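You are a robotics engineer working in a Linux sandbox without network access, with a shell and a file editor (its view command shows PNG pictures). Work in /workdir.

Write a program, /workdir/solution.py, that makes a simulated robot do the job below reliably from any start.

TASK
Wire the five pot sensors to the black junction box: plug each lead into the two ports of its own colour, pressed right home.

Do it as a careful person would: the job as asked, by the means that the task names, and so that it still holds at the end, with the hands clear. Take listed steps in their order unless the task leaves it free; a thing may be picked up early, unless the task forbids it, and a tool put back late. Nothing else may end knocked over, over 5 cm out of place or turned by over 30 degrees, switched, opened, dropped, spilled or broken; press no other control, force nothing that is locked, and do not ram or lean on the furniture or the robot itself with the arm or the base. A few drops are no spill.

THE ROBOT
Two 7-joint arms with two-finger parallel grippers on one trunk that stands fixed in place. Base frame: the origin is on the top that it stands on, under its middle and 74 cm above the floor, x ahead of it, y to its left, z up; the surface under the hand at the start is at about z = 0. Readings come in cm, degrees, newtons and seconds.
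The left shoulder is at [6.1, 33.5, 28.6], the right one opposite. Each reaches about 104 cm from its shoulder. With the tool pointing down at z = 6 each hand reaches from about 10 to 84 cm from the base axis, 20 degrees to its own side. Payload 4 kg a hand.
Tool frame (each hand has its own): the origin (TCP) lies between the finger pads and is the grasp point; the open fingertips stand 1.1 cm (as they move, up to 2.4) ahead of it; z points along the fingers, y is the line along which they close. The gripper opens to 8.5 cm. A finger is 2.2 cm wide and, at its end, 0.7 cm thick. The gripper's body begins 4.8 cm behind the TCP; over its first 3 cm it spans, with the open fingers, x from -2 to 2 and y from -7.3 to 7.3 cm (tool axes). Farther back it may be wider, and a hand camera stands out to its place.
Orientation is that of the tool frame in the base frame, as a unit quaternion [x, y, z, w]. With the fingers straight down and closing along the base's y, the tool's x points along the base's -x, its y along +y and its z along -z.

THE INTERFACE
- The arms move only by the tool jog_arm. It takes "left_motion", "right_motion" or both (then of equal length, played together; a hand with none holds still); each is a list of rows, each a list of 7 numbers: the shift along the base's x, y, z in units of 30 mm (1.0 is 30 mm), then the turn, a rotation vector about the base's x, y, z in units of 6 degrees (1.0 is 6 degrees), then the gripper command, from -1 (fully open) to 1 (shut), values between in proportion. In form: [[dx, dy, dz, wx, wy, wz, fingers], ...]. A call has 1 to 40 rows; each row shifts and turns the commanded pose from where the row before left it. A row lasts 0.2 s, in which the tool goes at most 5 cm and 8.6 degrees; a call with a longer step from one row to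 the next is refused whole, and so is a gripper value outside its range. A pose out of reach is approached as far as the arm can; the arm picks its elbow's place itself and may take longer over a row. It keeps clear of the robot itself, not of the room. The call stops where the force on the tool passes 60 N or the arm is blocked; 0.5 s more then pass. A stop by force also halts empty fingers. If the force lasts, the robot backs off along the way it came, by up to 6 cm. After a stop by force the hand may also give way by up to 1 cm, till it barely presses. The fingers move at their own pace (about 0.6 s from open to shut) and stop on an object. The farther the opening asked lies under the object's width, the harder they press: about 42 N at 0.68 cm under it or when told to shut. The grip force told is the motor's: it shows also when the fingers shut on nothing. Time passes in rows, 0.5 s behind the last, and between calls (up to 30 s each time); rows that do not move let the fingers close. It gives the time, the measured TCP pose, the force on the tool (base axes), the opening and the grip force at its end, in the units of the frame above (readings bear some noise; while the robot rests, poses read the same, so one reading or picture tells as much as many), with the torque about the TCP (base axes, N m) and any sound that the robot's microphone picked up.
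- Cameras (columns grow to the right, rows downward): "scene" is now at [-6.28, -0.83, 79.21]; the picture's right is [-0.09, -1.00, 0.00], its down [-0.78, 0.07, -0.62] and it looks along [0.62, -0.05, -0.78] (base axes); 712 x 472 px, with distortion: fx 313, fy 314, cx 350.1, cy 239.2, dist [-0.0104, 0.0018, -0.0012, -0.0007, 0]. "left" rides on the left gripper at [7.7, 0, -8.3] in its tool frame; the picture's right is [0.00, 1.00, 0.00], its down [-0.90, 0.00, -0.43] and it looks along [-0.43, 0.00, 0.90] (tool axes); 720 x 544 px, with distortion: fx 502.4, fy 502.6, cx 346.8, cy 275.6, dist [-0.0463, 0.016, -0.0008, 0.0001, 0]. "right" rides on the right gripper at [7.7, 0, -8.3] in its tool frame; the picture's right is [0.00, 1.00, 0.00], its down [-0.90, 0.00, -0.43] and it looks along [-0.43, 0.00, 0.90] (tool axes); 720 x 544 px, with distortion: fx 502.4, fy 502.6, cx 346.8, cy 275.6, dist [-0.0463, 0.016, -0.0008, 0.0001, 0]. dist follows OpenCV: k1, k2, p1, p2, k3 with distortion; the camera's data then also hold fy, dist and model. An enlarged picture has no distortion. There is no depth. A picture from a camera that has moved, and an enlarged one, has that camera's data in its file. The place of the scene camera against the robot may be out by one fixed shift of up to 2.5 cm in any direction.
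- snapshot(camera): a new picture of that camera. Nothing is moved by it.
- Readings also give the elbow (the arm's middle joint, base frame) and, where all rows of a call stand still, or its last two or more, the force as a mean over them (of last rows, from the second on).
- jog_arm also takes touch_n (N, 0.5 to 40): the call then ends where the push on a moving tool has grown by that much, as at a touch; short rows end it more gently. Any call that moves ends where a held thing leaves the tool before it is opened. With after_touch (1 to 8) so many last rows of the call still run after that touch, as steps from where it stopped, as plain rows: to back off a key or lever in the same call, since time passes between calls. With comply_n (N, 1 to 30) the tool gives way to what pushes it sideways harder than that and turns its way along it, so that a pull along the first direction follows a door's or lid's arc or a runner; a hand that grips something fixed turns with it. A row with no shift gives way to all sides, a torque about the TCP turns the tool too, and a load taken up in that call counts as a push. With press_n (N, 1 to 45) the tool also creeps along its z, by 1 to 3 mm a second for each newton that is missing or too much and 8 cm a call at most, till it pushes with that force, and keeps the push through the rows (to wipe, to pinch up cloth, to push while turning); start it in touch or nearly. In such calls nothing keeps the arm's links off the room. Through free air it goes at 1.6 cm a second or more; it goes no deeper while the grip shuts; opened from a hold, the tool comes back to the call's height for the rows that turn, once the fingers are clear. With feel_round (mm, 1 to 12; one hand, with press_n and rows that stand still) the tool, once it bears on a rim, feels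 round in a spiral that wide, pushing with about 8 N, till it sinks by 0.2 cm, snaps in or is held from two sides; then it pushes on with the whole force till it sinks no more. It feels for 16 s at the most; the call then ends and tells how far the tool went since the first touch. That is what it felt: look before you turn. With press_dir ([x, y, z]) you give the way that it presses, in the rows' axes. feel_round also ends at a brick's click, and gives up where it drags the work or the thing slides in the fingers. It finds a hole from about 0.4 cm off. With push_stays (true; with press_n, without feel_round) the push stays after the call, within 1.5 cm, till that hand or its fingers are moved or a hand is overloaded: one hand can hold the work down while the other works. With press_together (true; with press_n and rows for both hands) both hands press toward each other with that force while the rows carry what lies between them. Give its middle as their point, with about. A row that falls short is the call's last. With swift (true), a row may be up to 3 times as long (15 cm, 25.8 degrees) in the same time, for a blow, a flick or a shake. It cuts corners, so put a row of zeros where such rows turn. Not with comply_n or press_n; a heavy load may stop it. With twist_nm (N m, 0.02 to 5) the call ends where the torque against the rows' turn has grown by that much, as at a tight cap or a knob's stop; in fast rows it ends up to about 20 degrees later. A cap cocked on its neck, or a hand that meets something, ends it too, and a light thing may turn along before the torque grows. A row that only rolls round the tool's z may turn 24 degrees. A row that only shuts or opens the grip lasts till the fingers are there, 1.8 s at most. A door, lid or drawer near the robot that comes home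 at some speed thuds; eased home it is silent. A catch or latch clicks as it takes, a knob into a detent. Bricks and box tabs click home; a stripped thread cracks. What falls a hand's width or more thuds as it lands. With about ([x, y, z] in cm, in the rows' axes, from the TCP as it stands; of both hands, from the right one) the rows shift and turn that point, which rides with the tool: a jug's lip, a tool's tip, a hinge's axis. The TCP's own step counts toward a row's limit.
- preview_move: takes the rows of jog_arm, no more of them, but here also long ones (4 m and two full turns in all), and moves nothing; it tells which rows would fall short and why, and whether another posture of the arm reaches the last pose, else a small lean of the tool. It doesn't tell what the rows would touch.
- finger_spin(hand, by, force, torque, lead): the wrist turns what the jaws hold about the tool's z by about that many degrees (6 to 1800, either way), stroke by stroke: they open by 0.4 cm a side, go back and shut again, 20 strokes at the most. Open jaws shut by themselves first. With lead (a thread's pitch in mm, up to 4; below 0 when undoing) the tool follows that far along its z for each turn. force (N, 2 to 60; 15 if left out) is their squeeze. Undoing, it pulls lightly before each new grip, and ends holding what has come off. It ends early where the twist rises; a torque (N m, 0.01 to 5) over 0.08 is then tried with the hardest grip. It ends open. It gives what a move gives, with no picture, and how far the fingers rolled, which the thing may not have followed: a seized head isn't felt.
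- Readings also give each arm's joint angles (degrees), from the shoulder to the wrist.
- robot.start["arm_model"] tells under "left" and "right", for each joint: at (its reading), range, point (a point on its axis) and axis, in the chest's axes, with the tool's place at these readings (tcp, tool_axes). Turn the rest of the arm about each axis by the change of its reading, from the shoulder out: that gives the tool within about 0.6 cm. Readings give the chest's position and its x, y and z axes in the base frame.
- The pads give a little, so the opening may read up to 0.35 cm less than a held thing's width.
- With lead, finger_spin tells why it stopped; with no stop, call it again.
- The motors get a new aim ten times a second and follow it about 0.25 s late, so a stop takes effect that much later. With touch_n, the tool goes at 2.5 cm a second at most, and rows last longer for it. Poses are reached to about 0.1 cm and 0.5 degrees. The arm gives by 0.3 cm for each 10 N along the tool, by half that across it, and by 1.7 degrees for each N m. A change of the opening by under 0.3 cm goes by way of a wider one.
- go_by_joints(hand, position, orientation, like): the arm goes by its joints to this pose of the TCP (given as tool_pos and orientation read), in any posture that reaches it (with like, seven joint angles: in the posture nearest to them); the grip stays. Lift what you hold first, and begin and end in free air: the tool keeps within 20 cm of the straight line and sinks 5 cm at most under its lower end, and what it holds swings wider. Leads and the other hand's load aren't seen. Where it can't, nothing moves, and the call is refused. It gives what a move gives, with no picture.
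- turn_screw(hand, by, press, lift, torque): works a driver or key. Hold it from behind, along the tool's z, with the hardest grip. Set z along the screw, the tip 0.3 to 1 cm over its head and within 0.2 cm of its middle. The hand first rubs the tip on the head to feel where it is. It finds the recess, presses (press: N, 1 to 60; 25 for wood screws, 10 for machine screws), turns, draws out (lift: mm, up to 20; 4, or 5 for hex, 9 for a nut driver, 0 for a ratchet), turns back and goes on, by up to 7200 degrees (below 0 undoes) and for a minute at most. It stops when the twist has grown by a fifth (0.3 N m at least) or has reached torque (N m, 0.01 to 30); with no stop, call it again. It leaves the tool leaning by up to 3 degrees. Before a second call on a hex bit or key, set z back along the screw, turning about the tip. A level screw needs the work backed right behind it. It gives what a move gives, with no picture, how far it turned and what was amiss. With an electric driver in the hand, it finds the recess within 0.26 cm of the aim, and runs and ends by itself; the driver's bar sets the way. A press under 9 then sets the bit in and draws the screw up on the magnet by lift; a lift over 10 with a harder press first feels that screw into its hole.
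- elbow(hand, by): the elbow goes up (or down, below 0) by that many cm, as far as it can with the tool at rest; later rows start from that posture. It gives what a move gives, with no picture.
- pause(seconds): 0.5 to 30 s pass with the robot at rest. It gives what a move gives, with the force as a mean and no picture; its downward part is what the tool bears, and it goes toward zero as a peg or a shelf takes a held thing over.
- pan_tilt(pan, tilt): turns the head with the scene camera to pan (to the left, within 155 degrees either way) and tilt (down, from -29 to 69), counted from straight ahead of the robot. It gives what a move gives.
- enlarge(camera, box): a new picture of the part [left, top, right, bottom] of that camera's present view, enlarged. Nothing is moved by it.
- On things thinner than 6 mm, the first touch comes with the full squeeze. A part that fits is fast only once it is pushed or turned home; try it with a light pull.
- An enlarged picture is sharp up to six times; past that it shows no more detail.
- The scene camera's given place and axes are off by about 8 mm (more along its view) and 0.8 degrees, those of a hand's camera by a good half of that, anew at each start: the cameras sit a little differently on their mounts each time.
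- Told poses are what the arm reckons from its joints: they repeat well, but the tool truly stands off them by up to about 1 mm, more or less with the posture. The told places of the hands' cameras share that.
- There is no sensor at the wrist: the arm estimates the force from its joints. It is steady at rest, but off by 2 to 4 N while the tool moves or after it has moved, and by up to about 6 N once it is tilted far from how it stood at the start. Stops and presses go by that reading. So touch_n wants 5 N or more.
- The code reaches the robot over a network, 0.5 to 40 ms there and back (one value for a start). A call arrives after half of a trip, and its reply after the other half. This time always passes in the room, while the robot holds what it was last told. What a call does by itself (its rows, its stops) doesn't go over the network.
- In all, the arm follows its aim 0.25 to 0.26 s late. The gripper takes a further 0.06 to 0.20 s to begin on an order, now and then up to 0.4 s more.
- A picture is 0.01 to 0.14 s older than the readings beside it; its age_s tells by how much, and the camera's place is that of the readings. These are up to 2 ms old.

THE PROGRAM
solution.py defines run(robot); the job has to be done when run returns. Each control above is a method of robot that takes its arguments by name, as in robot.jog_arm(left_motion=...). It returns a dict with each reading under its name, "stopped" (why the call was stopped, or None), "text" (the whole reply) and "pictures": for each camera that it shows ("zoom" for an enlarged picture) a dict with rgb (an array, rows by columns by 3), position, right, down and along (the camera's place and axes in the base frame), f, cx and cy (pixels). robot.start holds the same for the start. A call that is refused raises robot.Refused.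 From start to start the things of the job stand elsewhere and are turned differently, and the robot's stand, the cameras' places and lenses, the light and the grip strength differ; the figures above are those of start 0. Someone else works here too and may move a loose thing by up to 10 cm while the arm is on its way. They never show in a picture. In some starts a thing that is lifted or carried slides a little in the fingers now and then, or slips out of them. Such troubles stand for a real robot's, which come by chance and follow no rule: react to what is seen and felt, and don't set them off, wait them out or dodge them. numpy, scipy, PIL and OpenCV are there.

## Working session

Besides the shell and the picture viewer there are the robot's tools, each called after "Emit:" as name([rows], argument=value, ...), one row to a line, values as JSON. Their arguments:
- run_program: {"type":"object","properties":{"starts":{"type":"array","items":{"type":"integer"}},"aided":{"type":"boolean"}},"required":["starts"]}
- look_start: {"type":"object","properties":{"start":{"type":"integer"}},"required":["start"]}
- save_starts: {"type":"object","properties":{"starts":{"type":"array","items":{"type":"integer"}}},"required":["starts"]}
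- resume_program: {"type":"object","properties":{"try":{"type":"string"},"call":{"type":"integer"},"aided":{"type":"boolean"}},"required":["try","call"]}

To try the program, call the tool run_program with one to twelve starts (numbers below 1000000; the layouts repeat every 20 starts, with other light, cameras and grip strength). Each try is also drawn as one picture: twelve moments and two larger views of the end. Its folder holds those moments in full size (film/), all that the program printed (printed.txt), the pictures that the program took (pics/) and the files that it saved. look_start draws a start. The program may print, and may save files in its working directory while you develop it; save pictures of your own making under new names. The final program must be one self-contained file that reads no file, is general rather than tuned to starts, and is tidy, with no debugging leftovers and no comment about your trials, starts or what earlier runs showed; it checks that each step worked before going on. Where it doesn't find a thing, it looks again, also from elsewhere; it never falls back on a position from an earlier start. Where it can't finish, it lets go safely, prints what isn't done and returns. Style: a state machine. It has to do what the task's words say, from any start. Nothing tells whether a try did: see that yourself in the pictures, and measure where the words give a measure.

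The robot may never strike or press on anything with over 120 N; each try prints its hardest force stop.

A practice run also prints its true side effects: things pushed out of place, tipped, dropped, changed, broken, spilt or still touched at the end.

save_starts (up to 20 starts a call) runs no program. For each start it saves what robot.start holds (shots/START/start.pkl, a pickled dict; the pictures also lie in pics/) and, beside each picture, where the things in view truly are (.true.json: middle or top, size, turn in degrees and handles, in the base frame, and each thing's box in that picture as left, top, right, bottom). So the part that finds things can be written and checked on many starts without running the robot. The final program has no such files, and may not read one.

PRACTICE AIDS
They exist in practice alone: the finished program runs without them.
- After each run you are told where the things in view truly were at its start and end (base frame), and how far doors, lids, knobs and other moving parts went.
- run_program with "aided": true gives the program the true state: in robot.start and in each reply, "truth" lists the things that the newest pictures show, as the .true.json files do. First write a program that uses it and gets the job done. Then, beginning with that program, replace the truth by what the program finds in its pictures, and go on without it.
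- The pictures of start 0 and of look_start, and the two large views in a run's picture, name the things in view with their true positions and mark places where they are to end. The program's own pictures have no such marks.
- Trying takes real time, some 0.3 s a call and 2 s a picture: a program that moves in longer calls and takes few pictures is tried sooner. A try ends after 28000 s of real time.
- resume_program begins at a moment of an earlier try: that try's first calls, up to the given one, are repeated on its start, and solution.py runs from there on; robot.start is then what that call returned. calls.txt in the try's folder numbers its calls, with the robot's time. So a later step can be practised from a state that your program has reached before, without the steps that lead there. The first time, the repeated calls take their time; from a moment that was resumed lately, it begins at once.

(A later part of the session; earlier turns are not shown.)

```bash
cd /workdir; sed -n 1,370p src/h_job.py
```

```text
# --------------------------------------------------------------------------- the job

GRIP_TILT = 35.0
SLANT_GRIP = Plug(np.array([0.62, 0.0, 1.88]), heading(90 - GRIP_TILT)[[0, 2, 1]])
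PICK_OPENING, TAKE_OPENING, RELEASE_OPENING = 2.8, 4.0, 2.6
KEEP_AZIMUTH = {"left": -100.0, "right": 0.0}
HANG_AZIMUTH = {"left": -140.0, "right": 20.0}
SPAN = 31.0
ROW = {"left": "junction box", "right": "sensor"}
PRESS = {"press_n": 24, "press_dir": [0, 0, -1]}
HOME, PROUD, LANDED, CROWDED = 0.8, 0.45, 0.35, 0.3
PATIENCE = 7


def is_slanted(grip):
    return angle_between(grip.axis, SLANT_GRIP.axis) < 20


def pose_for(grip, plug, azimuth):
    """The tool's pose, heading about `azimuth`, in which a plug held by that grip lies where `plug` is."""
    R = slant(azimuth, GRIP_TILT)
    R = turned_onto(R @ grip.axis, plug.axis) @ R
    return plug.centre - R @ grip.centre, R


def backed(pose, distance):
    return pose[0] - distance * pose[1][:, 2], pose[1]


def raised(pose, height):
    return pose[0] + height * UP, pose[1]


def straightened(R):
    """The nearest tool axes with the fingers straight down."""
    return turned_onto(R[:, 2], -UP) @ R


def upright(tip):
    return Plug(tip + PIN_END * UP, -UP)


def cable_toward(grip, azimuth):
    """Tool axes with the fingers straight down in which the held plug's cable leaves toward that azimuth."""
    return slant(azimuth if grip.axis[0] > 0 else azimuth + 180, 0)


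def hanging_pose(grip, spot, toward):
    """The pose from which a lead's free plug just touches the spot, with the cable leaving `toward` an azimuth."""
    rise = np.degrees(np.arcsin(grip.axis[2]))
    out, height = np.interp(rise, (0, 55), (7.7, 4.4)), np.interp(rise, (-20, 0, 55), (40.5, 39.7, 36.1))
    return spot - out * heading(toward) + height * UP, cable_toward(grip, toward)


def standing_grasp(plug, azimuth):
    """The pose in which the fingers take a standing plug. They follow its lean only so far:
    they square it up as they shut, and the camera must stay off the table."""
    forward, sideways = (np.degrees(np.arcsin(plug.axis @ heading(azimuth + a))) for a in (0, 90))
    R = turn(heading(azimuth) * np.radians(np.clip(sideways, -10, 10))) @ slant(azimuth, GRIP_TILT + np.clip(forward, -12, 10))
    return plug.centre - R @ SLANT_GRIP.centre, R


def resting_pose(grip, spot, axes):
    """The pose with these axes in which a held plug lies just over the table, its pin at the spot."""
    plug = grip.carried((np.zeros(3), axes))
    return np.r_[(spot - PIN_END * plug.axis - plug.centre)[:2], max(2.7, 0.3 - plug.tip[2])], axes


def watch_pose(spot, azimuth):
    """The pose from which a hand looks at the spot where it is to take a standing plug."""
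    return spot - 9 * heading(azimuth) + 13 * UP, slant(azimuth, 30)


def flat_grasp(plug, azimuth, pitch, roll):
    """The pose in which the fingers take a lying plug from above, their tips just off the table."""
    R = slant(azimuth, pitch)
    R = turn(heading(azimuth) * np.radians(roll)) @ R
    lowest = np.abs(R[2]) @ [1.1, PICK_OPENING / 2 + 0.7, 2.4]
    return plug.centre + R[:, 2] * (lowest + 0.3 - plug.centre[2]) / R[2, 2], R


class Job:
    """The state machine. The left hand serves the junction box and the right hand the sensors. A plug can
    only be pushed in from a slanted grip, which a hand takes while the other hand stands it on its pin."""

    def __init__(self, robot):
        self.rig = Planner(robot)
        self.eyes = Eyes(self.rig)
        self.names, self.stands = None, {}
        self.colour, self.azimuth = None, None
        self.held = {hand: None for hand in HANDS}
        self.seated, self.proud = set(), set()
        self.seen = {}
        self.missed, self.teases = [], 0
        self.troubles, self.failures = Counter(), Counter()
        self.inspections = 0

    def run(self):
        state = self.survey
        while state:
            try:
                state = state()
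            except (Trouble, self.rig.robot.Refused) as trouble:
                print(f"{self.colour or 'board'}, {state.__name__}: {trouble}")
                self.troubles[self.colour] += 1
                self.failures[state] += 1
                if state == self.finish:
                    break
                state = self.recover if self.troubles[self.colour] < 2 * PATIENCE else self.finish
        self.report()

    def report(self):
        missing = [f"the {colour} lead's {ROW[hand]} plug" for colour in TINTS for hand in HANDS
                   if (colour, hand) not in self.seated - self.proud]
        print("Not pressed home: " + ", ".join(missing) if missing else "All ten plugs are pressed home.")

    # ---- what is where

    def port(self, hand, colour=None):
        first = 5 if hand == "left" else 0
        return self.rig.board.ports[self.names.index(colour or self.colour, first)]

    def port_azimuth(self, hand, port):
        """The box hand leans along its row over the empty ports. The sensor hand leans back over the pots,
        and a little to the side where its wrist would else be too straight."""
        yaw, plug = self.rig.board.yaw, upright(port)
        if hand == "left":
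            return max(yaw - 90, -98)
        cost = lambda swing: swing / 20 + self.rig.posture(hand, pose_for(SLANT_GRIP, plug, yaw - swing), None, (0,))[0]
        return yaw - min((0, 15, 30, 45), key=cost)

    def on_table(self, point):
        return self.rig.board.distance(point) > 0 and 12 < point[0] < 85 and self.rig.walls["right"] < point[1] < self.rig.walls["left"]

    def holds_plug(self, hand):
        return self.rig.grip[hand] == 1 and 1.15 < self.rig.width(hand) < 1.65

    def holders(self):
        return [hand for hand in HANDS if self.held[hand]]

    def ends(self):
        return {(self.colour, hand) for hand in HANDS}

    def anchor(self, hand):
        """Where the other end of the lead in this hand is held or plugged in; None if it is free."""
        other = OTHER[hand]
        if self.held[other]:
            return self.rig.pose(other)[0]
        return self.port(other) + 3 * UP if (self.colour, other) in self.seated else None

    def note_plugs(self, view, colours):
        for colour in colours:
            plugs = self.eyes.sight(view, colour).lying(self.on_table)
            if len(plugs) > len(self.seen.get(colour, [])):
                self.seen[colour] = plugs

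    def overviews(self, hand):
        """Poses from which the hand's camera covers its side of the table, and then the middle."""
        middle = self.rig.board.origin[1]
        y = middle + 41 * SIDE[hand]
        aims = ((57, y, -22), (40, y, -15), (28, middle / 2 + 10 * SIDE[hand], -5), (60, middle + 14 * SIDE[hand], -25))
        return [self.eyes.aimed(hand, slant(180, tilt), np.array([x, y, 0]), 44) for x, y, tilt in aims]

    def choose_stand(self, taker):
        """A spot before the board where the taker can get at a standing plug, and the azimuth it comes from."""
        giver, rig, options = OTHER[taker], self.rig, []
        ys, azimuths = ((-6, -1, -11), (-105, -120)) if taker == "left" else ((16, 10, 22, 4), (40, 50, 30))
        for (i, x), (j, y), (k, azimuth) in product(enumerate((31, 34, 28)), enumerate(ys), enumerate(azimuths)):
            spot = np.array([x, y, 0.0])
            cost = 0.8 * (i + j + k) + 2 * max(8 - rig.board.distance(spot), 0)
            if cost < min([option[0] for option in options], default=np.inf):
                cost += rig.posture(taker, watch_pose(spot, azimuth))[0] / 2
                taking, q = rig.posture(taker, pose_for(SLANT_GRIP, upright(spot), azimuth))
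                if q is not None and cost < np.inf:
                    hang = raised(hanging_pose(Plug(UP, -heading(0)), spot, azimuth + 180), 4)
                    options.append((cost + taking + rig.posture(giver, hang, rig.balls(taker, q))[0], spot, azimuth))
        if not options:
            raise Trouble("no room before the board")
        return min(options, key=lambda option: option[0])[1:]

    def park(self, hand):
        """Take an empty hand out of the other arm's way."""
        place = [40.0, min(48, self.rig.walls["left"] - 17), 30] if hand == "left" else [36.0, -24, 30]
        self.rig.travel(hand, (np.array(place), slant(KEEP_AZIMUTH[hand], 0)), swivels=(20,) if hand == "left" else SWIVELS)

    # ---- states

    def survey(self):
        rig, eyes = self.rig, self.eyes
        rig.board, match = PortMap(eyes.snapshot("scene")).best()
        rig.walls = {hand: SIDE[hand] * max(SIDE[hand] * rig.board.origin[1] + 58, 43) for hand in HANDS}
        rig.set_both_fingers(TAKE_OPENING)
        rig.travel("right", (np.array([36.0, -24, 28]), slant(-60, 0)))
        if match < 0.3:
            rig.travel("left", (np.array([36.0, 34, 28]), slant(60, 0)))
            raise Trouble("the board does not show")
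        eyes.discs.clear()
        wide = []
        for hand in HANDS:
            self.study_board(hand)
            first, second = self.overviews(hand)[:2]
            rig.travel(hand, first)
            wide.append(eyes.snapshot(hand))
            rig.glide({hand: [second]})
            wide.append(eyes.snapshot(hand))
            edge, clearness = table_edge(wide[-1], SIDE[hand])
            if clearness > 0.15:
                rig.walls[hand] = edge + SIDE[hand]
        names = eyes.name_ports()
        for view in wide:
            self.note_plugs(view, TINTS)
        self.stands = {hand: self.choose_stand(hand) for hand in HANDS}
        self.names = names
        return self.next_lead

    def study_board(self, hand):
        """Find the board exactly, and with it how the hand's camera sits, from far and from near."""
        rig, eyes = self.rig, self.eyes
        middle = rig.board.ports.mean(0)
        outward = bearing(middle - rig.arm[hand].points[1]) + 180
        views = []
        for tilt, roll in ((30, 70), (15, 0), (30, -70))[::SIDE[hand]]:
            axes = slant(outward, -tilt) @ turn(UP * np.radians(roll))
            rig.travel(hand, eyes.aimed(hand, axes, middle, 35 + 2 * self.troubles[None]))
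            views.append(eyes.snapshot(hand))
        maps = [PortMap(view) for view in views]
        rig.board, match = max((ports.best() for ports in maps), key=lambda found: found[1])
        if match < 0.3:
            raise Trouble(f"the board does not show to the {hand} hand")
        for view, ports in zip(views, maps):
            eyes.note_discs(view, ports.best(rig.board)[0])
        rig.board = eyes.calibrate(hand, rig.board)
        port = rig.board.ports[6 if hand == "left" else 2]
        near = pose_for(SLANT_GRIP, upright(port), self.port_azimuth(hand, port))
        rig.travel(hand, backed(near, 15))
        eyes.note_discs(eyes.snapshot(hand), rig.board)
        rig.glide({hand: [backed(near, 3)]})
        eyes.note_discs(eyes.snapshot(hand), rig.board)
        rig.glide({hand: [backed(near, 15)]})
        rig.board = eyes.calibrate(hand, rig.board)

    def next_lead(self):
        """The box's ports are filled from right to left, so that the box hand has no plug in its way."""
        self.missed, self.teases = [], 0
        self.failures.clear()
        for self.colour in self.names[5:]:
            if self.troubles[self.colour] < PATIENCE and not self.ends() <= self.seated - self.proud:
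                return self.decide
        self.colour = None
        return self.inspect if self.inspections < 3 else self.finish

    def decide(self):
        holders, seated = self.holders(), self.ends() & self.seated
        if self.troubles[self.colour] >= PATIENCE or max(self.failures.values(), default=0) >= 2 and holders:
            return self.set_down if holders else self.next_lead
        if not holders:
            if len(seated) == 2 and not seated & self.proud:
                return self.next_lead
            return self.regrip if seated else self.pick_up
        if len(holders) + len(seated) == 1:
            return self.hand_over
        if not all(is_slanted(self.held[hand]) for hand in holders):
            return self.lay_down
        return self.carry_to_port

    def search(self):
        rig = self.rig
        self.seen.pop(self.colour, None)
        for hand in HANDS:
            self.park(OTHER[hand])
            for pose in self.overviews(hand):
                if rig.posture(hand, pose, rig.other_balls(hand))[1] is not None:
                    rig.travel(hand, pose)
                    self.note_plugs(self.eyes.snapshot(hand), [self.colour])
                if self.seen.get(self.colour):
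                    return self.pick_up
        raise Trouble("the lead is not to be seen")

    def best_grasp(self, hand, plugs, sight=None):
        """The plug that is easiest to take, and the pose for it. One whose cable runs under another lead
        would lift that with it."""
        rig, best = self.rig, (np.inf, None, None)
        for plug in plugs:
            base = 3 * self.misses(plug) + 0.05 * np.linalg.norm(plug.centre - rig.pose(hand)[0])
            if sight:
                base += 12 * min(sight.clutter(plug), CROWDED + sight.crowding(plug, (1.5, 3.6), (0.6, 1.5)) / 2)
                base += 0.4 * max(20 - sight.free_length(plug), 0)
            for flip, pitch, roll in product((0, 180), (0, 14, -14), (0, 9, -9)):
                cost = base + 0.012 * flip + 0.1 * abs(pitch) + 0.25 * abs(roll)
                if cost < best[0]:
                    pose = flat_grasp(plug, bearing(plug.axis) + flip, pitch, roll)
                    cost += rig.posture(hand, pose, swivels=(0, 15 * -SIDE[hand]))[0]
                    if cost < best[0] and rig.posture(hand, raised(pose, 11))[1] is not None:
                        best = (cost, plug, pose)
        if best[1] is None:
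            raise Trouble("no plug of the lead is within reach")
        return best[1:]

    def misses(self, plug):
        return sum(np.linalg.norm(plug.centre - place) < 1.5 for place in self.missed)

    def look_over(self, hand, plug, grasp):
        """A sight of the whole lead from above."""
        rig = self.rig
        poses = [self.eyes.aimed(hand, grasp[1], plug.centre - reach * plug.axis, far)
                 for reach, far in ((7, 36), (3, 32))] + [raised(grasp, 20)]
        clear = [pose for pose in poses if rig.posture(hand, pose, rig.other_balls(hand))[0] < 6]
        rig.travel(hand, clear[0] if clear else raised(grasp, 11))
        return self.eyes.sight(self.eyes.snapshot(hand), self.colour)

    def pick_up(self):
        rig, eyes = self.rig, self.eyes
        if not self.seen.get(self.colour):
            return self.search
        plugs = self.seen[self.colour]
        hand = "left" if plugs[0].centre[1] > rig.board.origin[1] / 2 else "right"
        rig.set_fingers(hand, PICK_OPENING)
        plug, grasp = self.best_grasp(hand, plugs)
        if rig.posture(hand, raised(grasp, 6), rig.other_balls(hand))[0] > rig.posture(hand, raised(grasp, 6))[0]:
            self.park(OTHER[hand])
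        wide = self.look_over(hand, plug, grasp)
        self.seen[self.colour] = wide.lying(self.on_table)
        if not self.seen[self.colour]:
            return self.search
        plug, grasp = self.best_grasp(hand, self.seen[self.colour], wide)
        rig.travel(hand, raised(grasp, 6), near=(28, 25))
        sight = eyes.sight(eyes.close_up(hand, plug.centre, 4), self.colour)
        close = sight.lying(lambda point: np.linalg.norm(point - plug.centre) < 1.5)
        if not close:
            self.missed.append(plug.centre)
            raise Trouble("the plug is not where it was")
        plug, grasp = close[0], (grasp[0] + close[0].centre - plug.centre, grasp[1])
        if self.teases < 3 and (sight.clutter(plug) > CROWDED + 0.1 * self.teases or self.misses(plug) > self.teases):
            return self.tease(hand, plug, grasp, wide)
        self.missed.append(plug.centre)
        self.come_down(hand, grasp)
        self.take(hand, plug)
        self.seen.pop(self.colour)
        p, R = rig.pose(hand)
        y = np.clip(p[1] if hand == "right" else max(p[1], 38), rig.walls["right"] + 15, rig.walls["left"] - 15)
        rig.glide({hand: [(p + 8 * UP, R), (np.array([min(p[0], 47), y, 33]), R), (np.array([33, y, 43.5]), R)]},
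                  speed=14)
        return self.decide

    def come_down(self, hand, grasp):
        self.rig.glide({hand: [raised(grasp, 3), grasp]}, speed=8)
        if self.rig.pose(hand)[0][2] > grasp[0][2] + 0.3:
            raise Trouble("a finger came down on something")

    def tease(self, hand, plug, grasp, sight):
        """Draw a crowded plug by its pin onto bare table."""
        rig = self.rig
        self.teases += 1
        p, R = grasp[0] + 2.55 * plug.axis, grasp[1]
        patch = plug.centre + level_grid((-3, -3), (3.1, 3.1), 0.3, -0.5)
        room = lambda way: sight.view.sample(patch + way, sight.wood).mean() + 0.005 * way @ plug.axis
        ways = [6 * heading(bearing(plug.axis) + angle) for angle in range(-90, 91, 30)]
        way = max((way for way in ways if rig.posture(hand, (p + way, R))[1] is not None), key=room, default=None)
        if way is None or rig.posture(hand, (p, R))[1] is None:
            self.teases = 3
            return self.pick_up
        rig.set_fingers(hand, 1.5)
        self.come_down(hand, (p, R))
        rig.set_fingers(hand, 0)
        rig.glide({hand: [(p + 1.5 * UP, R), (p + way + 1.5 * UP, R), (p + way + 0.1 * UP, R)]}, speed=6)
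        rig.set_fingers(hand, PICK_OPENING)
        rig.glide({hand: [(p + way + 9 * UP, R)]})
        self.seen[self.colour] = [Plug(plug.centre + way, plug.axis)]
```

```bash
cd /workdir; sed -n 370,725p src/h_job.py
```

```text
        self.seen[self.colour] = [Plug(plug.centre + way, plug.axis)]
        return self.pick_up

    def standing_plug(self, taker, good):
        """The plug at the taker's stand; None if it does not show or is not still. The third and nearest
        look is only for a plug that stands `good`, since the hand might else touch its cable."""
        rig, eyes = self.rig, self.eyes
        spot, azimuth = self.stands[taker]
        plug, places, plugs = upright(spot), [], []
        for radius, back, aside in ((9, None, None), (5, 9, 6), (4.5, 5, 0)):
            if plugs:
                p, R = backed(pose_for(SLANT_GRIP, upright(plug.tip * [1, 1, 0]), azimuth), back)
                rig.glide({taker: [(p + aside * heading(azimuth + 90 * SIDE[taker]), R)]})
            view = eyes.close_up(taker, plug.centre, radius)
            plug = eyes.sight(view, self.colour).standing(plug.centre)
            places, plugs = places + [view.position], plugs + [plug]
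            if plug and len(plugs) > 1:
                plug = triangulate(places, plugs)
            if not plug or not -1 < plug.tip[2] < 6:
                return None
            if len(plugs) == 2 and (plug.tip[2] > 2 * LANDED or not good(plug)):
                return plug
        ray = plug.centre - places[-1]
        return plug if plug.tip[2] > LANDED else Plug(plug.centre - ray * plug.tip[2] / ray[2], plug.axis)

    def stand_up(self, giver, hang):
        """Land the free plug on its pin, and draw its cable away from the taker till it stands upright."""
        rig, taker = self.rig, OTHER[giver]
        spot, azimuth = self.stands[taker]
        ahead = heading(azimuth)
        draw, depth = (8 if is_slanted(self.held[giver]) else 3) * ahead, 0.8
        rig.glide({giver: [raised(hang, 0.8)]}, speed=3)
        rig.glide({giver: [raised(hang, -depth)]}, speed=0.8)
        for attempt in range(9):
            if attempt:
                rig.glide({taker: [watch_pose(spot, azimuth)]})
            rig.glide({giver: [(hang[0] + draw - (depth + draw @ draw / 70) * UP, hang[1])]}, speed=2.5)
            rig.stay(giver, 3)
            self.check_grip(giver)
            good = lambda plug: plug.axis @ ahead < 0.12 + 0.03 * attempt and angle_between(plug.axis, -UP) < 18 + 2 * attempt
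            plug = self.standing_plug(taker, good)
            if not plug:
                depth += 0.6
            elif plug.tip[2] > (LANDED if good(plug) else 2 * LANDED):
                depth += plug.tip[2] + 0.2
            elif not good(plug):
                lean = plug.axis * [1, 1, 0]
                draw = capped(draw + capped(25 * lean + ahead, 7), 15)
                depth -= 6 * lean @ lean
            else:
                return plug
        raise Trouble("the free plug does not stand still on its pin")

    def hand_over(self):
        rig = self.rig
        giver = self.holders()[0]
        taker = OTHER[giver]
        spot, azimuth = self.stands[taker]
        toward = HANG_AZIMUTH[giver] if is_slanted(self.held[giver]) else azimuth + 180
        hang = hanging_pose(self.held[giver], spot, toward)
        rig.set_fingers(taker, TAKE_OPENING)
        rig.travel(taker, watch_pose(spot, azimuth))
        if rig.pose(giver)[0][2] < 30:
            rig.glide({giver: [raised(hang, -3), raised(hang, 1.5)]}, speed=12)
            if giver == "right":
                rig.raise_elbow(giver)
        else:
            rig.travel(giver, raised(hang, 4), floor=34)
        plug = self.stand_up(giver, hang)
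        grasps = (standing_grasp(plug, azimuth + swing) for swing in (0, 12, -12, 24, -24))
        grasp = next((grasp for grasp in grasps if rig.posture(taker, grasp)[1] is not None), None)
        if grasp is None:
            raise Trouble("the free plug stands out of reach")
        rig.glide({taker: [backed(grasp, 5)]})
        rig.glide({taker: [grasp]}, speed=6)
        self.take(taker, plug)
        clear, apart = spot - 7 * heading(azimuth) + 16 * UP, unit(heading(max(azimuth, -85)) + 0.6 * UP)
        if is_slanted(self.held[giver]):
            away = rig.facing(giver, clear + SPAN * apart, toward)
        else:
            away = clear + (SPAN + 2) * apart, hang[1]
        rig.swing(taker, {taker: (clear, slant(azimuth - 10, 15)), giver: away})
        rig.raise_elbow("right")
        return self.decide

    def check_grip(self, hand):
        if not self.holds_plug(hand):
            raise Trouble(f"the {hand} hand does not hold the plug alone")

    def take(self, hand, plug):
        """Shut the fingers on a plug; they centre it and square it up between them."""
        self.rig.set_fingers(hand, 0)
        self.check_grip(hand)
        centre, axis = plug.seen_from(self.rig.pose(hand))
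        self.held[hand] = Plug(centre * [1, 0, 1], unit(axis * [1, 0, 1]))

    def lay_down(self):
        """The hand with the poorer grip lays its plug between the stands, to take it anew from its own."""
        rig = self.rig
        hand = max(HANDS, key=lambda h: angle_between(self.held[h].axis, SLANT_GRIP.axis))
        keeper, spot = OTHER[hand], np.mean([spot for spot, _ in self.stands.values()], axis=0)
        toward = 85 * SIDE[keeper]
        down = resting_pose(self.held[hand], spot, cable_toward(self.held[hand], toward))
        aside = rig.facing(keeper, spot + SPAN * heading(toward) + 14 * UP, toward + 180)
        rig.swing(keeper, {hand: raised(down, 10), keeper: raised(aside, 3)})
        rig.glide({hand: [down], keeper: [aside]}, speed=8)
        self.held[hand] = None
        rig.set_fingers(hand, TAKE_OPENING)
        rig.glide({hand: [raised(down, 7), (down[0] + [0, 4 * SIDE[hand], 14], down[1])]})
        return self.decide

    def port_pose(self, hand, offset):
        """The pose that has the tip of the hand's plug at that offset from its port."""
        return pose_for(self.held[hand] or SLANT_GRIP, upright(self.port(hand) + offset), self.azimuth)

    def approach_pose(self, hand):
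        return backed(self.port_pose(hand, 2 * UP), 16 if hand == "left" else 13)

    def tip_height(self, hand):
        return (self.held[hand].carried(self.rig.pose(hand)).tip - self.port(hand))[2]

    def carry_to_port(self):
        rig = self.rig
        hand = self.holders()[0]
        self.azimuth = self.port_azimuth(hand, self.port(hand))
        if self.held[OTHER[hand]]:
            wait = rig.facing("right", self.port("left") + [-22, -12, 14], 15)
            rig.swing("left", {"left": self.approach_pose("left"), "right": wait})
        else:
            rig.travel(hand, self.approach_pose(hand), anchor=self.anchor(hand))
        self.check_grip(hand)
        rig.clutter = ARCH_HEIGHT
        if self.track_board(self.eyes.snapshot(hand)):
            return self.carry_to_port
        rig.glide({hand: [self.port_pose(hand, 2 * UP)]}, speed=14)
        return self.push_in

    def track_board(self, view):
        """Follow the board if it has been moved; returns whether it had."""
        layers = {colour: self.eyes.sight(view, colour).coloured for colour in TINTS}
        ports = PortMap(view, [layers[name] for name in self.names])
        board, match = ports.best()
        moved = match > 0.12 and ports.match(self.rig.board) < 0.5 * match
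        if moved:
            self.rig.board = board
            self.stands = {hand: self.choose_stand(hand) for hand in HANDS}
        return moved

    def line_up(self, hand):
        """Correct the port's place by its disc, and the grip if the plug has slid in the fingers."""
        board, grip = self.rig.board, self.held[hand]
        view = self.eyes.close_up(hand, self.port(hand) + 3 * UP, 5.5)
        lag = self.eyes.sight(view, self.colour).lag(grip.carried(self.rig.pose(hand)))
        if lag is not None and abs(lag) > 0.45:
            self.held[hand] = Plug(grip.centre - lag * grip.axis, grip.axis)
        centre = disc_centre(view, self.port(hand), 0.8)
        if centre is not None:
            self.rig.board = Board(*(board.origin + centre - self.port(hand))[:2], board.yaw)
        return lag, self.rig.board.origin - board.origin

    def sweep_port(self, hand, aim, start):
        """Touch down beside the hole and circle it, to push any cable off; returns the height of the touch."""
        rig = self.rig
        beside = aim + 0.95 * heading(start)
        rig.glide({hand: [self.port_pose(hand, beside + 0.8 * UP)]}, speed=5)
        rig.move({hand: [self.port_pose(hand, beside - 0.6 * UP)]}, speed=1.2, touch_n=6)
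        level = self.tip_height(hand)
        over = aim + (level + 0.08) * UP
        circle = [self.port_pose(hand, over + 1.2 * heading(start + angle)) for angle in range(0, 391, 30)]
        rig.move({hand: circle + [self.port_pose(hand, over)]}, speed=3, touch_n=12)
        rig.glide({hand: [self.port_pose(hand, over + 0.05 * UP)]}, speed=3)
        return level

    def rock(self, hand, degrees):
        """A plug that sits askew in the fingers jams half way: lean it about its pin while pressing."""
        p, R = self.rig.pose(hand)
        pivot = self.held[hand].carried((p, R)).tip + 0.4 * UP
        lean = turn(heading(self.azimuth + 90) * np.radians(degrees))
        self.rig.move({hand: [(pivot + lean @ (p - pivot), lean @ R)]}, spin=8, **PRESS)

    def push_in(self):
        rig = self.rig
        hand = self.holders()[0]
        for ahead, side in ((0, 90), (0, -90), (0.6, 90), (-0.6, -90)):
            self.line_up(hand)
            level = self.sweep_port(hand, ahead * heading(self.azimuth), self.azimuth + side)
            self.check_grip(hand)
            rig.stay(hand, 3, feel_round=5, **PRESS)
            for lean in (8, -16, 8):
                if 0.25 < level - self.tip_height(hand) < HOME:
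                    self.rock(hand, lean)
            if level - self.tip_height(hand) >= HOME:
                return self.let_go
            rig.glide({hand: [raised(rig.pose(hand), 2 - self.tip_height(hand))]}, speed=4)
        raise Trouble(f"the plug does not go into the {ROW[hand]} port")

    def plug_lag(self, eye, hand, colour):
        """How far the plug stands off its port, as that camera sees it: infinite if the port's black socket
        shows bare, None if they are hidden."""
        port = self.port(hand, colour)
        sight = self.eyes.sight(self.eyes.close_up(eye, port + 2 * UP, 4), colour)
        port = disc_centre(sight.view, port, 0.6, least=0.45)
        if port is None:
            return None
        socket, disc = (np.median(sight.view.sample(port + r * ring(24)).max(-1)) for r in (0.48, 0.95))
        inner, outer = (sight.view.sample(port + r * ring(24), sight.coloured).mean() for r in (0.48, 0.95))
        if socket < 0.45 * disc and inner < 0.5 and outer > 0.8:
            return np.inf
        if colour == "white":
            sight.coloured = 1 - sight.black
        return sight.lag(Plug(port + BODY_END * UP, -UP))

    def note_lag(self, end, lag):
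        if lag == np.inf:
            self.seated.discard(end)
        elif lag is not None and lag > PROUD:
            self.proud.add(end)

    def let_go(self):
        rig = self.rig
        hand = self.holders()[0]
        self.check_grip(hand)
        self.held[hand] = None
        self.seated.add((self.colour, hand))
        self.failures.clear()
        rig.set_fingers(hand, RELEASE_OPENING)
        home = rig.pose(hand)
        rig.glide({hand: [backed(home, 5)]}, speed=10)
        self.note_lag((self.colour, hand), self.plug_lag(hand, hand, self.colour))
        self.withdraw(hand)
        if (self.colour, hand) not in self.seated:
            raise Trouble(f"the plug has not stayed in the {ROW[hand]} port")
        if hand == "left":
            self.park(hand)
        return self.decide

    def withdraw(self, hand):
        """Rise over the board with the fingers straight down, so that a loop of cable round them slides off."""
        rig, (p, R) = self.rig, self.rig.pose(hand)
        across = ((p - rig.board.origin) @ rig.board.axes)[1]
        top = rig.board.origin + rig.board.axes @ [2.6, across / 2, 27]
        tops = [blend((top, straightened(R)), (top, R), s) for s in (0, 0.25, 0.5, 0.75)]
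        top, R = next((pose for pose in tops if rig.posture(hand, raised(pose, 2), None, (0,))[0] < 3), tops[-1])
        rig.glide({hand: [(p + 0.45 * (top - p), R), (top, R)]}, speed=12)

    def regrip(self):
        """Take hold of a plug in its port: to press it home if it stands proud, or to draw it out if the
        other plug is loose, since the lead then has to go through the hands anew."""
        rig = self.rig
        end = min(self.ends() & self.proud or self.ends() & self.seated)
        hand = end[1]
        self.troubles[self.colour] += 1
        self.azimuth = self.port_azimuth(hand, self.port(hand))
        self.park(OTHER[hand])
        rig.set_fingers(hand, PICK_OPENING)
        rig.travel(hand, self.approach_pose(hand))
        if self.track_board(self.eyes.snapshot(hand)):
            return self.regrip
        rig.glide({hand: [backed(self.port_pose(hand, -UP), 5)]}, speed=14)
        lag = self.plug_lag(hand, hand, self.colour)
        self.proud.discard(end)
        if lag == np.inf or lag is not None and lag < PROUD and self.ends() <= self.seated:
            self.note_lag(end, lag)
            self.withdraw(hand)
            return self.decide
        depth = (PIN_END - BODY_END - np.clip(lag or 0, 0, 1)) * UP
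        rig.glide({hand: [self.port_pose(hand, -depth)]}, speed=6)
        self.take(hand, upright(self.port(hand) - depth))
        if self.ends() <= self.seated:
            for lean in (0, 5, -10, 5):
                self.rock(hand, lean)
            return self.let_go
        self.seated.discard(end)
        rig.glide({hand: [self.port_pose(hand, 2 * UP)]}, speed=3)
        rig.glide({hand: [backed(rig.pose(hand), 4)]})
        self.withdraw(hand)
        return self.recover

    def recover(self):
        """Take stock of what the hands still hold, and bring them to where the next step can begin."""
        rig = self.rig
        rig.call("pause", seconds=1)
        for hand in HANDS:
            if not (self.held[hand] and self.holds_plug(hand)):
                self.held[hand] = None
                rig.set_fingers(hand, PICK_OPENING)
            pose = rig.pose(hand)
            if pose[0][2] < 15:
                clear = backed(raised(pose, 2 if self.held[hand] else 0), 6)
                rig.move({hand: [raised(pose, 2 if self.held[hand] else 0), clear,
                                 raised(clear, max(17 - clear[0][2], 0))]}, speed=10)
        if not self.names:
            return self.survey if self.troubles[None] < 3 else self.finish
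        if not self.colour:
            return self.next_lead
        holders = self.holders()
        if len(holders) == 1:
            self.park(OTHER[holders[0]])
            if self.anchor(holders[0]) is None and rig.pose(holders[0])[0][2] < 35:
                self.lift(holders[0])
        return self.decide

    def lift(self, hand):
        """Raise a lead on the hand's own side till its free end hangs clear."""
        p, R = self.rig.pose(hand)
        R = straightened(R)
        self.rig.glide({hand: [(np.array([min(p[0], 45), p[1], 40]), R), (np.array([33, 28 * SIDE[hand], 43.5]), R)]},
                       speed=12)

    def set_down(self):
        """Lay what the hands hold on the table before the board."""
        rig = self.rig
        self.failures.clear()
        holders, downs = self.holders(), {}
        across = SPAN / 2 if len(holders) == 2 else 6
        for hand in holders:
            R = slant(KEEP_AZIMUTH[hand], 0) if is_slanted(self.held[hand]) else rig.pose(hand)[1]
            downs[hand] = resting_pose(self.held[hand], rig.board.origin + rig.board.axes @ [-17, across * SIDE[hand], 0], R)
        above = {hand: raised(down, np.clip(rig.pose(hand)[0][2], 16, 26)) for hand, down in downs.items()}
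        if len(holders) == 2:
            rig.swing("left", above, speed=12)
        rig.glide({hand: [above[hand], raised(down, 2)] for hand, down in downs.items()}, speed=12)
        rig.move({hand: [down] for hand, down in downs.items()}, speed=4)
        self.held = {hand: None for hand in HANDS}
        rig.set_both_fingers(TAKE_OPENING)
        rig.glide({hand: [raised(down, 16)] for hand, down in downs.items()})
        return self.decide

    def inspect(self):
        """Look at every plug once more, since later leads may have tugged at it."""
        rig = self.rig
        self.inspections += 1
        lags = {end: [] for end in self.seated}
        doubtful = lambda: sorted(end for end in lags if min(lags[end], default=np.inf) > PROUD)
        for eye, swing in (("right", -10), ("left", -60)):
            if doubtful():
                self.park(OTHER[eye])
                middle = upright(rig.board.ports.mean(0))
                rig.travel(eye, backed(pose_for(SLANT_GRIP, middle, rig.board.yaw + swing), 20))
                self.track_board(self.eyes.snapshot(eye))
            for colour, hand in doubtful():
                lag = self.plug_lag(eye, hand, colour)
                lags[colour, hand] += [] if lag is None else [lag]
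        for end in doubtful():
            self.note_lag(end, min(lags[end], default=None))
        return self.next_lead if any(lags[end] for end in doubtful()) else self.finish

    def finish(self):
        if self.holders():
            self.set_down()
        for hand in HANDS:
            self.park(hand)


def run(robot):
    Job(robot).run()
```

```bash
cd /workdir; cat src/f_plan.py src/g_eyes.py
```

```text
# --------------------------------------------------------------------------- keeping clear

HAND_BALLS = np.array([  # x, y, z in the tool frame, and radius
    [0, 2.0, 1.2, 1.2], [0, -2.0, 1.2, 1.2], [0, 3.0, -2.2, 2.0], [0, -3.0, -2.2, 2.0],
    [0, 4.6, -6.5, 2.2], [0, -4.6, -6.5, 2.2], [-1, 0, -10.5, 4.8], [8.2, 0, -10.4, 2.8],
    [5, 2.2, -16.2, 3.8], [5, -2.2, -16.2, 3.8], [0, 0, -19, 4.6], [0, 0, -25, 4.6], [0, 0, -31, 5.3]])
TRUNK_BALLS = np.array([[-1.0, 0, z, 4.5] for z in range(4, 70, 6)] + [[-6.0, 0, 79, 9.0]])
SWIVELS = (0, 15, -15, 30, -30, 45, -45)
ARCH_HEIGHT, TETHER = 13.0, 34.0


class Trouble(Exception):
    """A step did not come off."""


class Planner(Rig):
    """Moves that keep the arms off the walls beside the table, the table, the board and each other."""

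    def __init__(self, robot):
        super().__init__(robot)
        self.walls, self.board, self.clutter = {}, None, 0.0

    def balls(self, hand, q):
        """The arm as a chain of balls: the hand's first, those near the shoulder last."""
        p, R, points, _ = self.arm[hand].chain(q)
        share = np.linspace(0, 1, 7)[1:, None]
        centres = np.vstack([p + HAND_BALLS[:, :3] @ R.T, points[5] + share * (points[3] - points[5]),
                             points[3] + share * (points[1] - points[3]), points[0]])
        return centres, np.r_[HAND_BALLS[:, 3], [5.0] * 5, [6.0] * 4, [5.5] * 4]

    def gaps(self, hand, q, other):
        """Free space from the arm to the wall on its side, the table, the board, the trunk and the other arm's balls."""
        centres, radii = self.balls(hand, q)
        between = lambda c, r: (np.linalg.norm(centres[:, None] - c, axis=-1) - radii[:, None] - r).min()
        return np.array([(SIDE[hand] * (self.walls[hand] - centres[:, 1]) - radii).min(), (centres[:, 2] - radii).min(),
                         (self.board.distance(centres) - radii).min(),
                         between(TRUNK_BALLS[:, :3], TRUNK_BALLS[:, 3]), between(*other) if other else np.inf])

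    def other_balls(self, hand):
        return self.balls(OTHER[hand], self.joints(OTHER[hand]))

    def posture(self, hand, pose, other=None, swivels=SWIVELS):
        """The cost and the angles of the best posture for a pose; the cost is infinite if none is clear."""
        best = (np.inf, None)
        for swivel in swivels:
            q = self.arm[hand].posture(pose, swivel) if abs(swivel) / 15 < best[0] else None
            if q is None:
                continue
            gaps, margin = self.gaps(hand, q, other), self.arm[hand].margin(q)
            if margin < 4 or np.any(gaps < [0.7, -0.3, 0.3, 0.5, 1.0]):
                continue
            straight_wrist = max(32 - abs(np.degrees(q[5])), 0)
            cost = (abs(swivel) / 15 + max(20 - margin, 0) / 3 + straight_wrist / 3
                    + np.maximum([4, 0, 2, 4, 7] - gaps, 0).sum())
            best = min(best, (cost, q), key=lambda option: option[0])
        return best

    def _leg_cost(self, hand, a, b, other, floor, anchor):
        """Seconds for a move by the joints, plus a charge for passing close to things or pulling a lead taut."""
        degrees = np.degrees(np.abs(b - a).max())
        shares = np.linspace(0, 1, int(degrees / 5) + 3)[:, None]
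        postures = a + shares * (b - a)
        gaps = np.array([self.gaps(hand, q, other) for q in postures])
        least = np.minimum([3.0, floor, 3.0, 1.0, 3.0], np.minimum(gaps[0], gaps[-1]) - 0.3)
        path = np.array([self.arm[hand].chain(q)[0] for q in postures])
        excess = np.maximum(least - gaps.min(0), 0).sum()
        if anchor is not None:
            excess += max(np.linalg.norm(path - anchor, axis=1).max() - TETHER, 0)
        stray = np.linalg.norm(path - path[0] - shares * (path[-1] - path[0]), axis=1).max()
        sag = min(path[0, 2], path[-1, 2]) - path[:, 2].min()
        brushes = np.mean(self.board.distance(path, self.clutter) < 4)
        return 1 + degrees / 20 * (1 + 2 * brushes) + 100 * excess + 3 * max(stray - 15, sag - 3.5, 0)

    def route(self, hand, pose, floor, swivels, anchor):
        """Postures that lead to a pose with the hand at least `floor` over the table on the way."""
        other, start = self.other_balls(hand), self.joints(hand)
        goal = self.posture(hand, pose, other, swivels)[1]
        if goal is None:
            raise Trouble(f"the {hand} hand cannot reach {np.round(pose[0])}")
        best = (self._leg_cost(hand, start, goal, other, floor, anchor), [goal])
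        if best[0] > 1.5 + np.degrees(np.abs(goal - start).max()) / 20:
            here, height = self.pose(hand), max(floor + 3, ARCH_HEIGHT + 9)
            home = np.array([33.0, 24.0 * SIDE[hand], max(height, 28)])
            stations = [(np.r_[p[:2], max(p[2], height)], R) for p, R in (here, blend(here, pose, 0.5), pose)]
            stations += [(home, R) for R in (here[1], pose[1])]
            first, middle, last, home_first, home_last = [self.posture(hand, s, other)[1] for s in stations]
            for vias in ([first], [middle], [last], [home_first], [home_last], [first, last], [first, middle, last],
                         [first, home_last], [home_first, last], [home_first, home_last]):
                if all(q is not None for q in vias):
                    way = [start, *vias, goal]
                    cost = sum(self._leg_cost(hand, a, b, other, floor, anchor) for a, b in zip(way, way[1:]))
                    best = min(best, (cost, way[1:]), key=lambda option: option[0])
        if best[0] > 150:
            raise Trouble(f"the {hand} hand has no clear way to {np.round(pose[0])}")
        return best[1]

    def glide(self, ways, **options):
        """Like `move`, but it has to arrive."""
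        for _ in range(2):
            stopped = self.move(ways, **options)
            if stopped:
                raise Trouble(f"the move was stopped: {stopped}")
            ways = {hand: poses[-1:] for hand, poses in ways.items()
                    if np.linalg.norm(self.pose(hand)[0] - poses[-1][0]) > 1.0}
            if not ways:
                return
        raise Trouble(f"the {' and the '.join(ways)} hand fell short")

    def raise_elbow(self, hand):
        """jog_arm lets the elbow drift outward, toward the wall: bring it up again."""
        q = self.arm[hand].posture(self.pose(hand))
        if q is not None:
            rise = self.arm[hand].chain(q)[2][3] - self.arm[hand].chain(self.joints(hand))[2][3]
            if -SIDE[hand] * rise[1] > 5:
                self.call("elbow", hand=hand, by=float(rise[2] + 1))

    def swing(self, pivot, goal, speed=18.0):
        """Take both hands to their goals, one on an arc round the other, so that a lead between them stays
        stretched: a slack one would hook over a gripper."""
        other, start = OTHER[pivot], {hand: self.pose(hand) for hand in HANDS}
        first, last = (poses[other][0] - poses[pivot][0] for poses in (start, goal))
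        ways = {hand: [] for hand in HANDS}
        for s in np.linspace(0, 1, 7)[1:]:
            span = (1 - s) * np.linalg.norm(first) + s * np.linalg.norm(last)
            chord = span * unit((1 - s) * unit(first) + s * unit(last))
            ways[pivot].append(blend(start[pivot], goal[pivot], s))
            ways[other].append((ways[pivot][-1][0] + chord, blend(start[other], goal[other], s)[1]))
        self.glide(ways, speed=speed)

    def facing(self, hand, position, azimuth):
        """The pose with the fingers straight down and as near that heading as the last joint allows."""
        limit = bearing(position - self.arm[hand].points[1]) - 28
        return position, slant(min(wrapped(azimuth), limit), 0)

    def travel(self, hand, pose, floor=8.0, swivels=SWIVELS, anchor=None, near=(8, 15)):
        """Go to a pose in a sound posture; `anchor` is where the far end of a lead in this hand is fixed.
        Within the centimetres and degrees of `near` the tool goes straight."""
        here = self.pose(hand)
        if np.linalg.norm(pose[0] - here[0]) < near[0] and np.linalg.norm(rotvec(pose[1] @ here[1].T)) < np.radians(near[1]):
            return self.glide({hand: [pose]})
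        route = self.route(hand, pose, floor, swivels, anchor)
        for q in route:
            station = pose if q is route[-1] else self.arm[hand].chain(q)[:2]
            try:
                stopped = self.go_by_joints(hand, station, q)
            except self.robot.Refused:
                stopped = self.move({hand: [station]})
            if stopped:
                raise Trouble(f"the {hand} hand was stopped: {stopped}")


# --------------------------------------------------------------------------- looking

class Eyes:
    """The cameras, with what is known of how they sit on their mounts."""

    def __init__(self, rig):
        self.rig = rig
        self.mounts = {camera: np.zeros(6) for camera in (*HANDS, "scene")}
        self.first = {camera: View(picture, camera, np.zeros(6))
                      for camera, picture in rig.robot.start["pictures"].items()}
        self.discs, self.white, self.in_tool = [], {}, {}
        for hand in HANDS:
            p, R = rig.pose(hand)
            self.in_tool[hand] = R.T @ (self.first[hand].position - p), R.T @ self.first[hand].axes

    def snapshot(self, camera):
        return View(self.rig.call("snapshot", camera=camera)["pictures"][camera], camera, self.mounts[camera])

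    def expected(self, hand, pose):
        """The hand's camera as it stands at that pose of the tool."""
        offset, axes = self.in_tool[hand]
        right, down, along = (pose[1] @ axes).T
        return View(dict(self.first[hand].picture, position=pose[0] + pose[1] @ offset,
                         right=right, down=down, along=along), hand, self.mounts[hand])

    def close_up(self, hand, point, radius):
        """An enlarged picture of what lies within `radius` of a point."""
        view = self.expected(hand, self.rig.pose(hand))
        half = min(radius * view.scale(point) / view.size[1], 0.49) * view.size
        middle = np.clip(view.project(point), half + 1, view.size - half - 1)
        box = [int(v) for v in (*(middle - half), *(middle + half))]
        return View(self.rig.call("enlarge", camera=hand, box=box)["pictures"]["zoom"], hand, self.mounts[hand])

    def aimed(self, hand, axes, point, distance):
        """The pose with these axes in which the point shows, clear of the fingers, at that distance."""
        offset, camera = self.in_tool[hand]
        return point - axes @ (offset + distance * camera @ unit([0, -0.12, 1])), axes

    def sight(self, view, colour):
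        return Sight(view.mounted(self.mounts[view.camera]), colour, self.white[view.camera])

    def note_discs(self, view, board):
        """Keep where the ports' discs show in a view, and their tints."""
        for i, port in enumerate(board.ports):
            centre = disc_centre(view, port, 0.7)
            if centre is not None:
                hue = np.median(tint(view.sample(centre + ring(24))), axis=0)
                self.discs.append((view, i, view.project(centre), hue))

    def calibrate(self, hand, board):
        """Fit the cameras' mounts and the board's place to the discs noted so far; returns the board."""
        if sum(view.camera == hand for view, *_ in self.discs) < 14:
            raise Trouble(f"too few ports show in the {hand} hand's pictures")

        def misfit(x):
            ports, mounts = Board(*x[:3]).ports, dict(zip(HANDS, (x[3:9], x[9:])))
            views = {view: view.mounted(mounts[view.camera]) for view in {view for view, *_ in self.discs}}
            gaps = [views[view].project(ports[i]) - pixel for view, i, pixel, _ in self.discs]
            return np.r_[np.ravel(gaps), x[3:] * np.tile([1, 1, 1, 60, 60, 60], 2)]

        start = np.r_[board.origin[:2], board.yaw, self.mounts["left"], self.mounts["right"]]
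        fit = least_squares(misfit, start, loss="soft_l1", x_scale="jac")
        if np.median(np.abs(fit.fun)) > 2.5:
            raise Trouble("the pictures of the board disagree")
        self.mounts.update(left=fit.x[3:9], right=fit.x[9:])
        gaps = np.linalg.norm(fit.fun[:-12].reshape(-1, 2), axis=1)
        self.discs = [disc for disc, gap in zip(self.discs, gaps) if gap < 12]
        return Board(*fit.x[:3])

    def name_ports(self):
        """Each port's colour; the white discs also give each camera's white."""
        boldest = [max((hue for _, i, _, hue in self.discs if i == port), key=np.linalg.norm, default=None)
                   for port in range(len(PORTS))]
        if any(hue is None for hue in boldest):
            raise Trouble("a port was not seen")
        names = []
        for row in (np.array(boldest[:5]), np.array(boldest[5:])):
            hues = row - min(row, key=np.linalg.norm)
            misfit = np.linalg.norm(hues[:, None] - 0.8 * np.array(list(TINTS.values())), axis=-1)
            order = linear_sum_assignment(misfit)[1]
            if np.sum(order != misfit.argmin(1)) > 1:
                raise Trouble("the ports' colours are not clear")
            names += [list(TINTS)[k] for k in order]
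        for hand in HANDS:
            whites = [hue for view, i, _, hue in self.discs if view.camera == hand and names[i] == "white"]
            if not whites:
                raise Trouble(f"the {hand} camera saw no white port")
            self.white[hand] = np.median(whites, axis=0).astype(np.float32)
        return names
```

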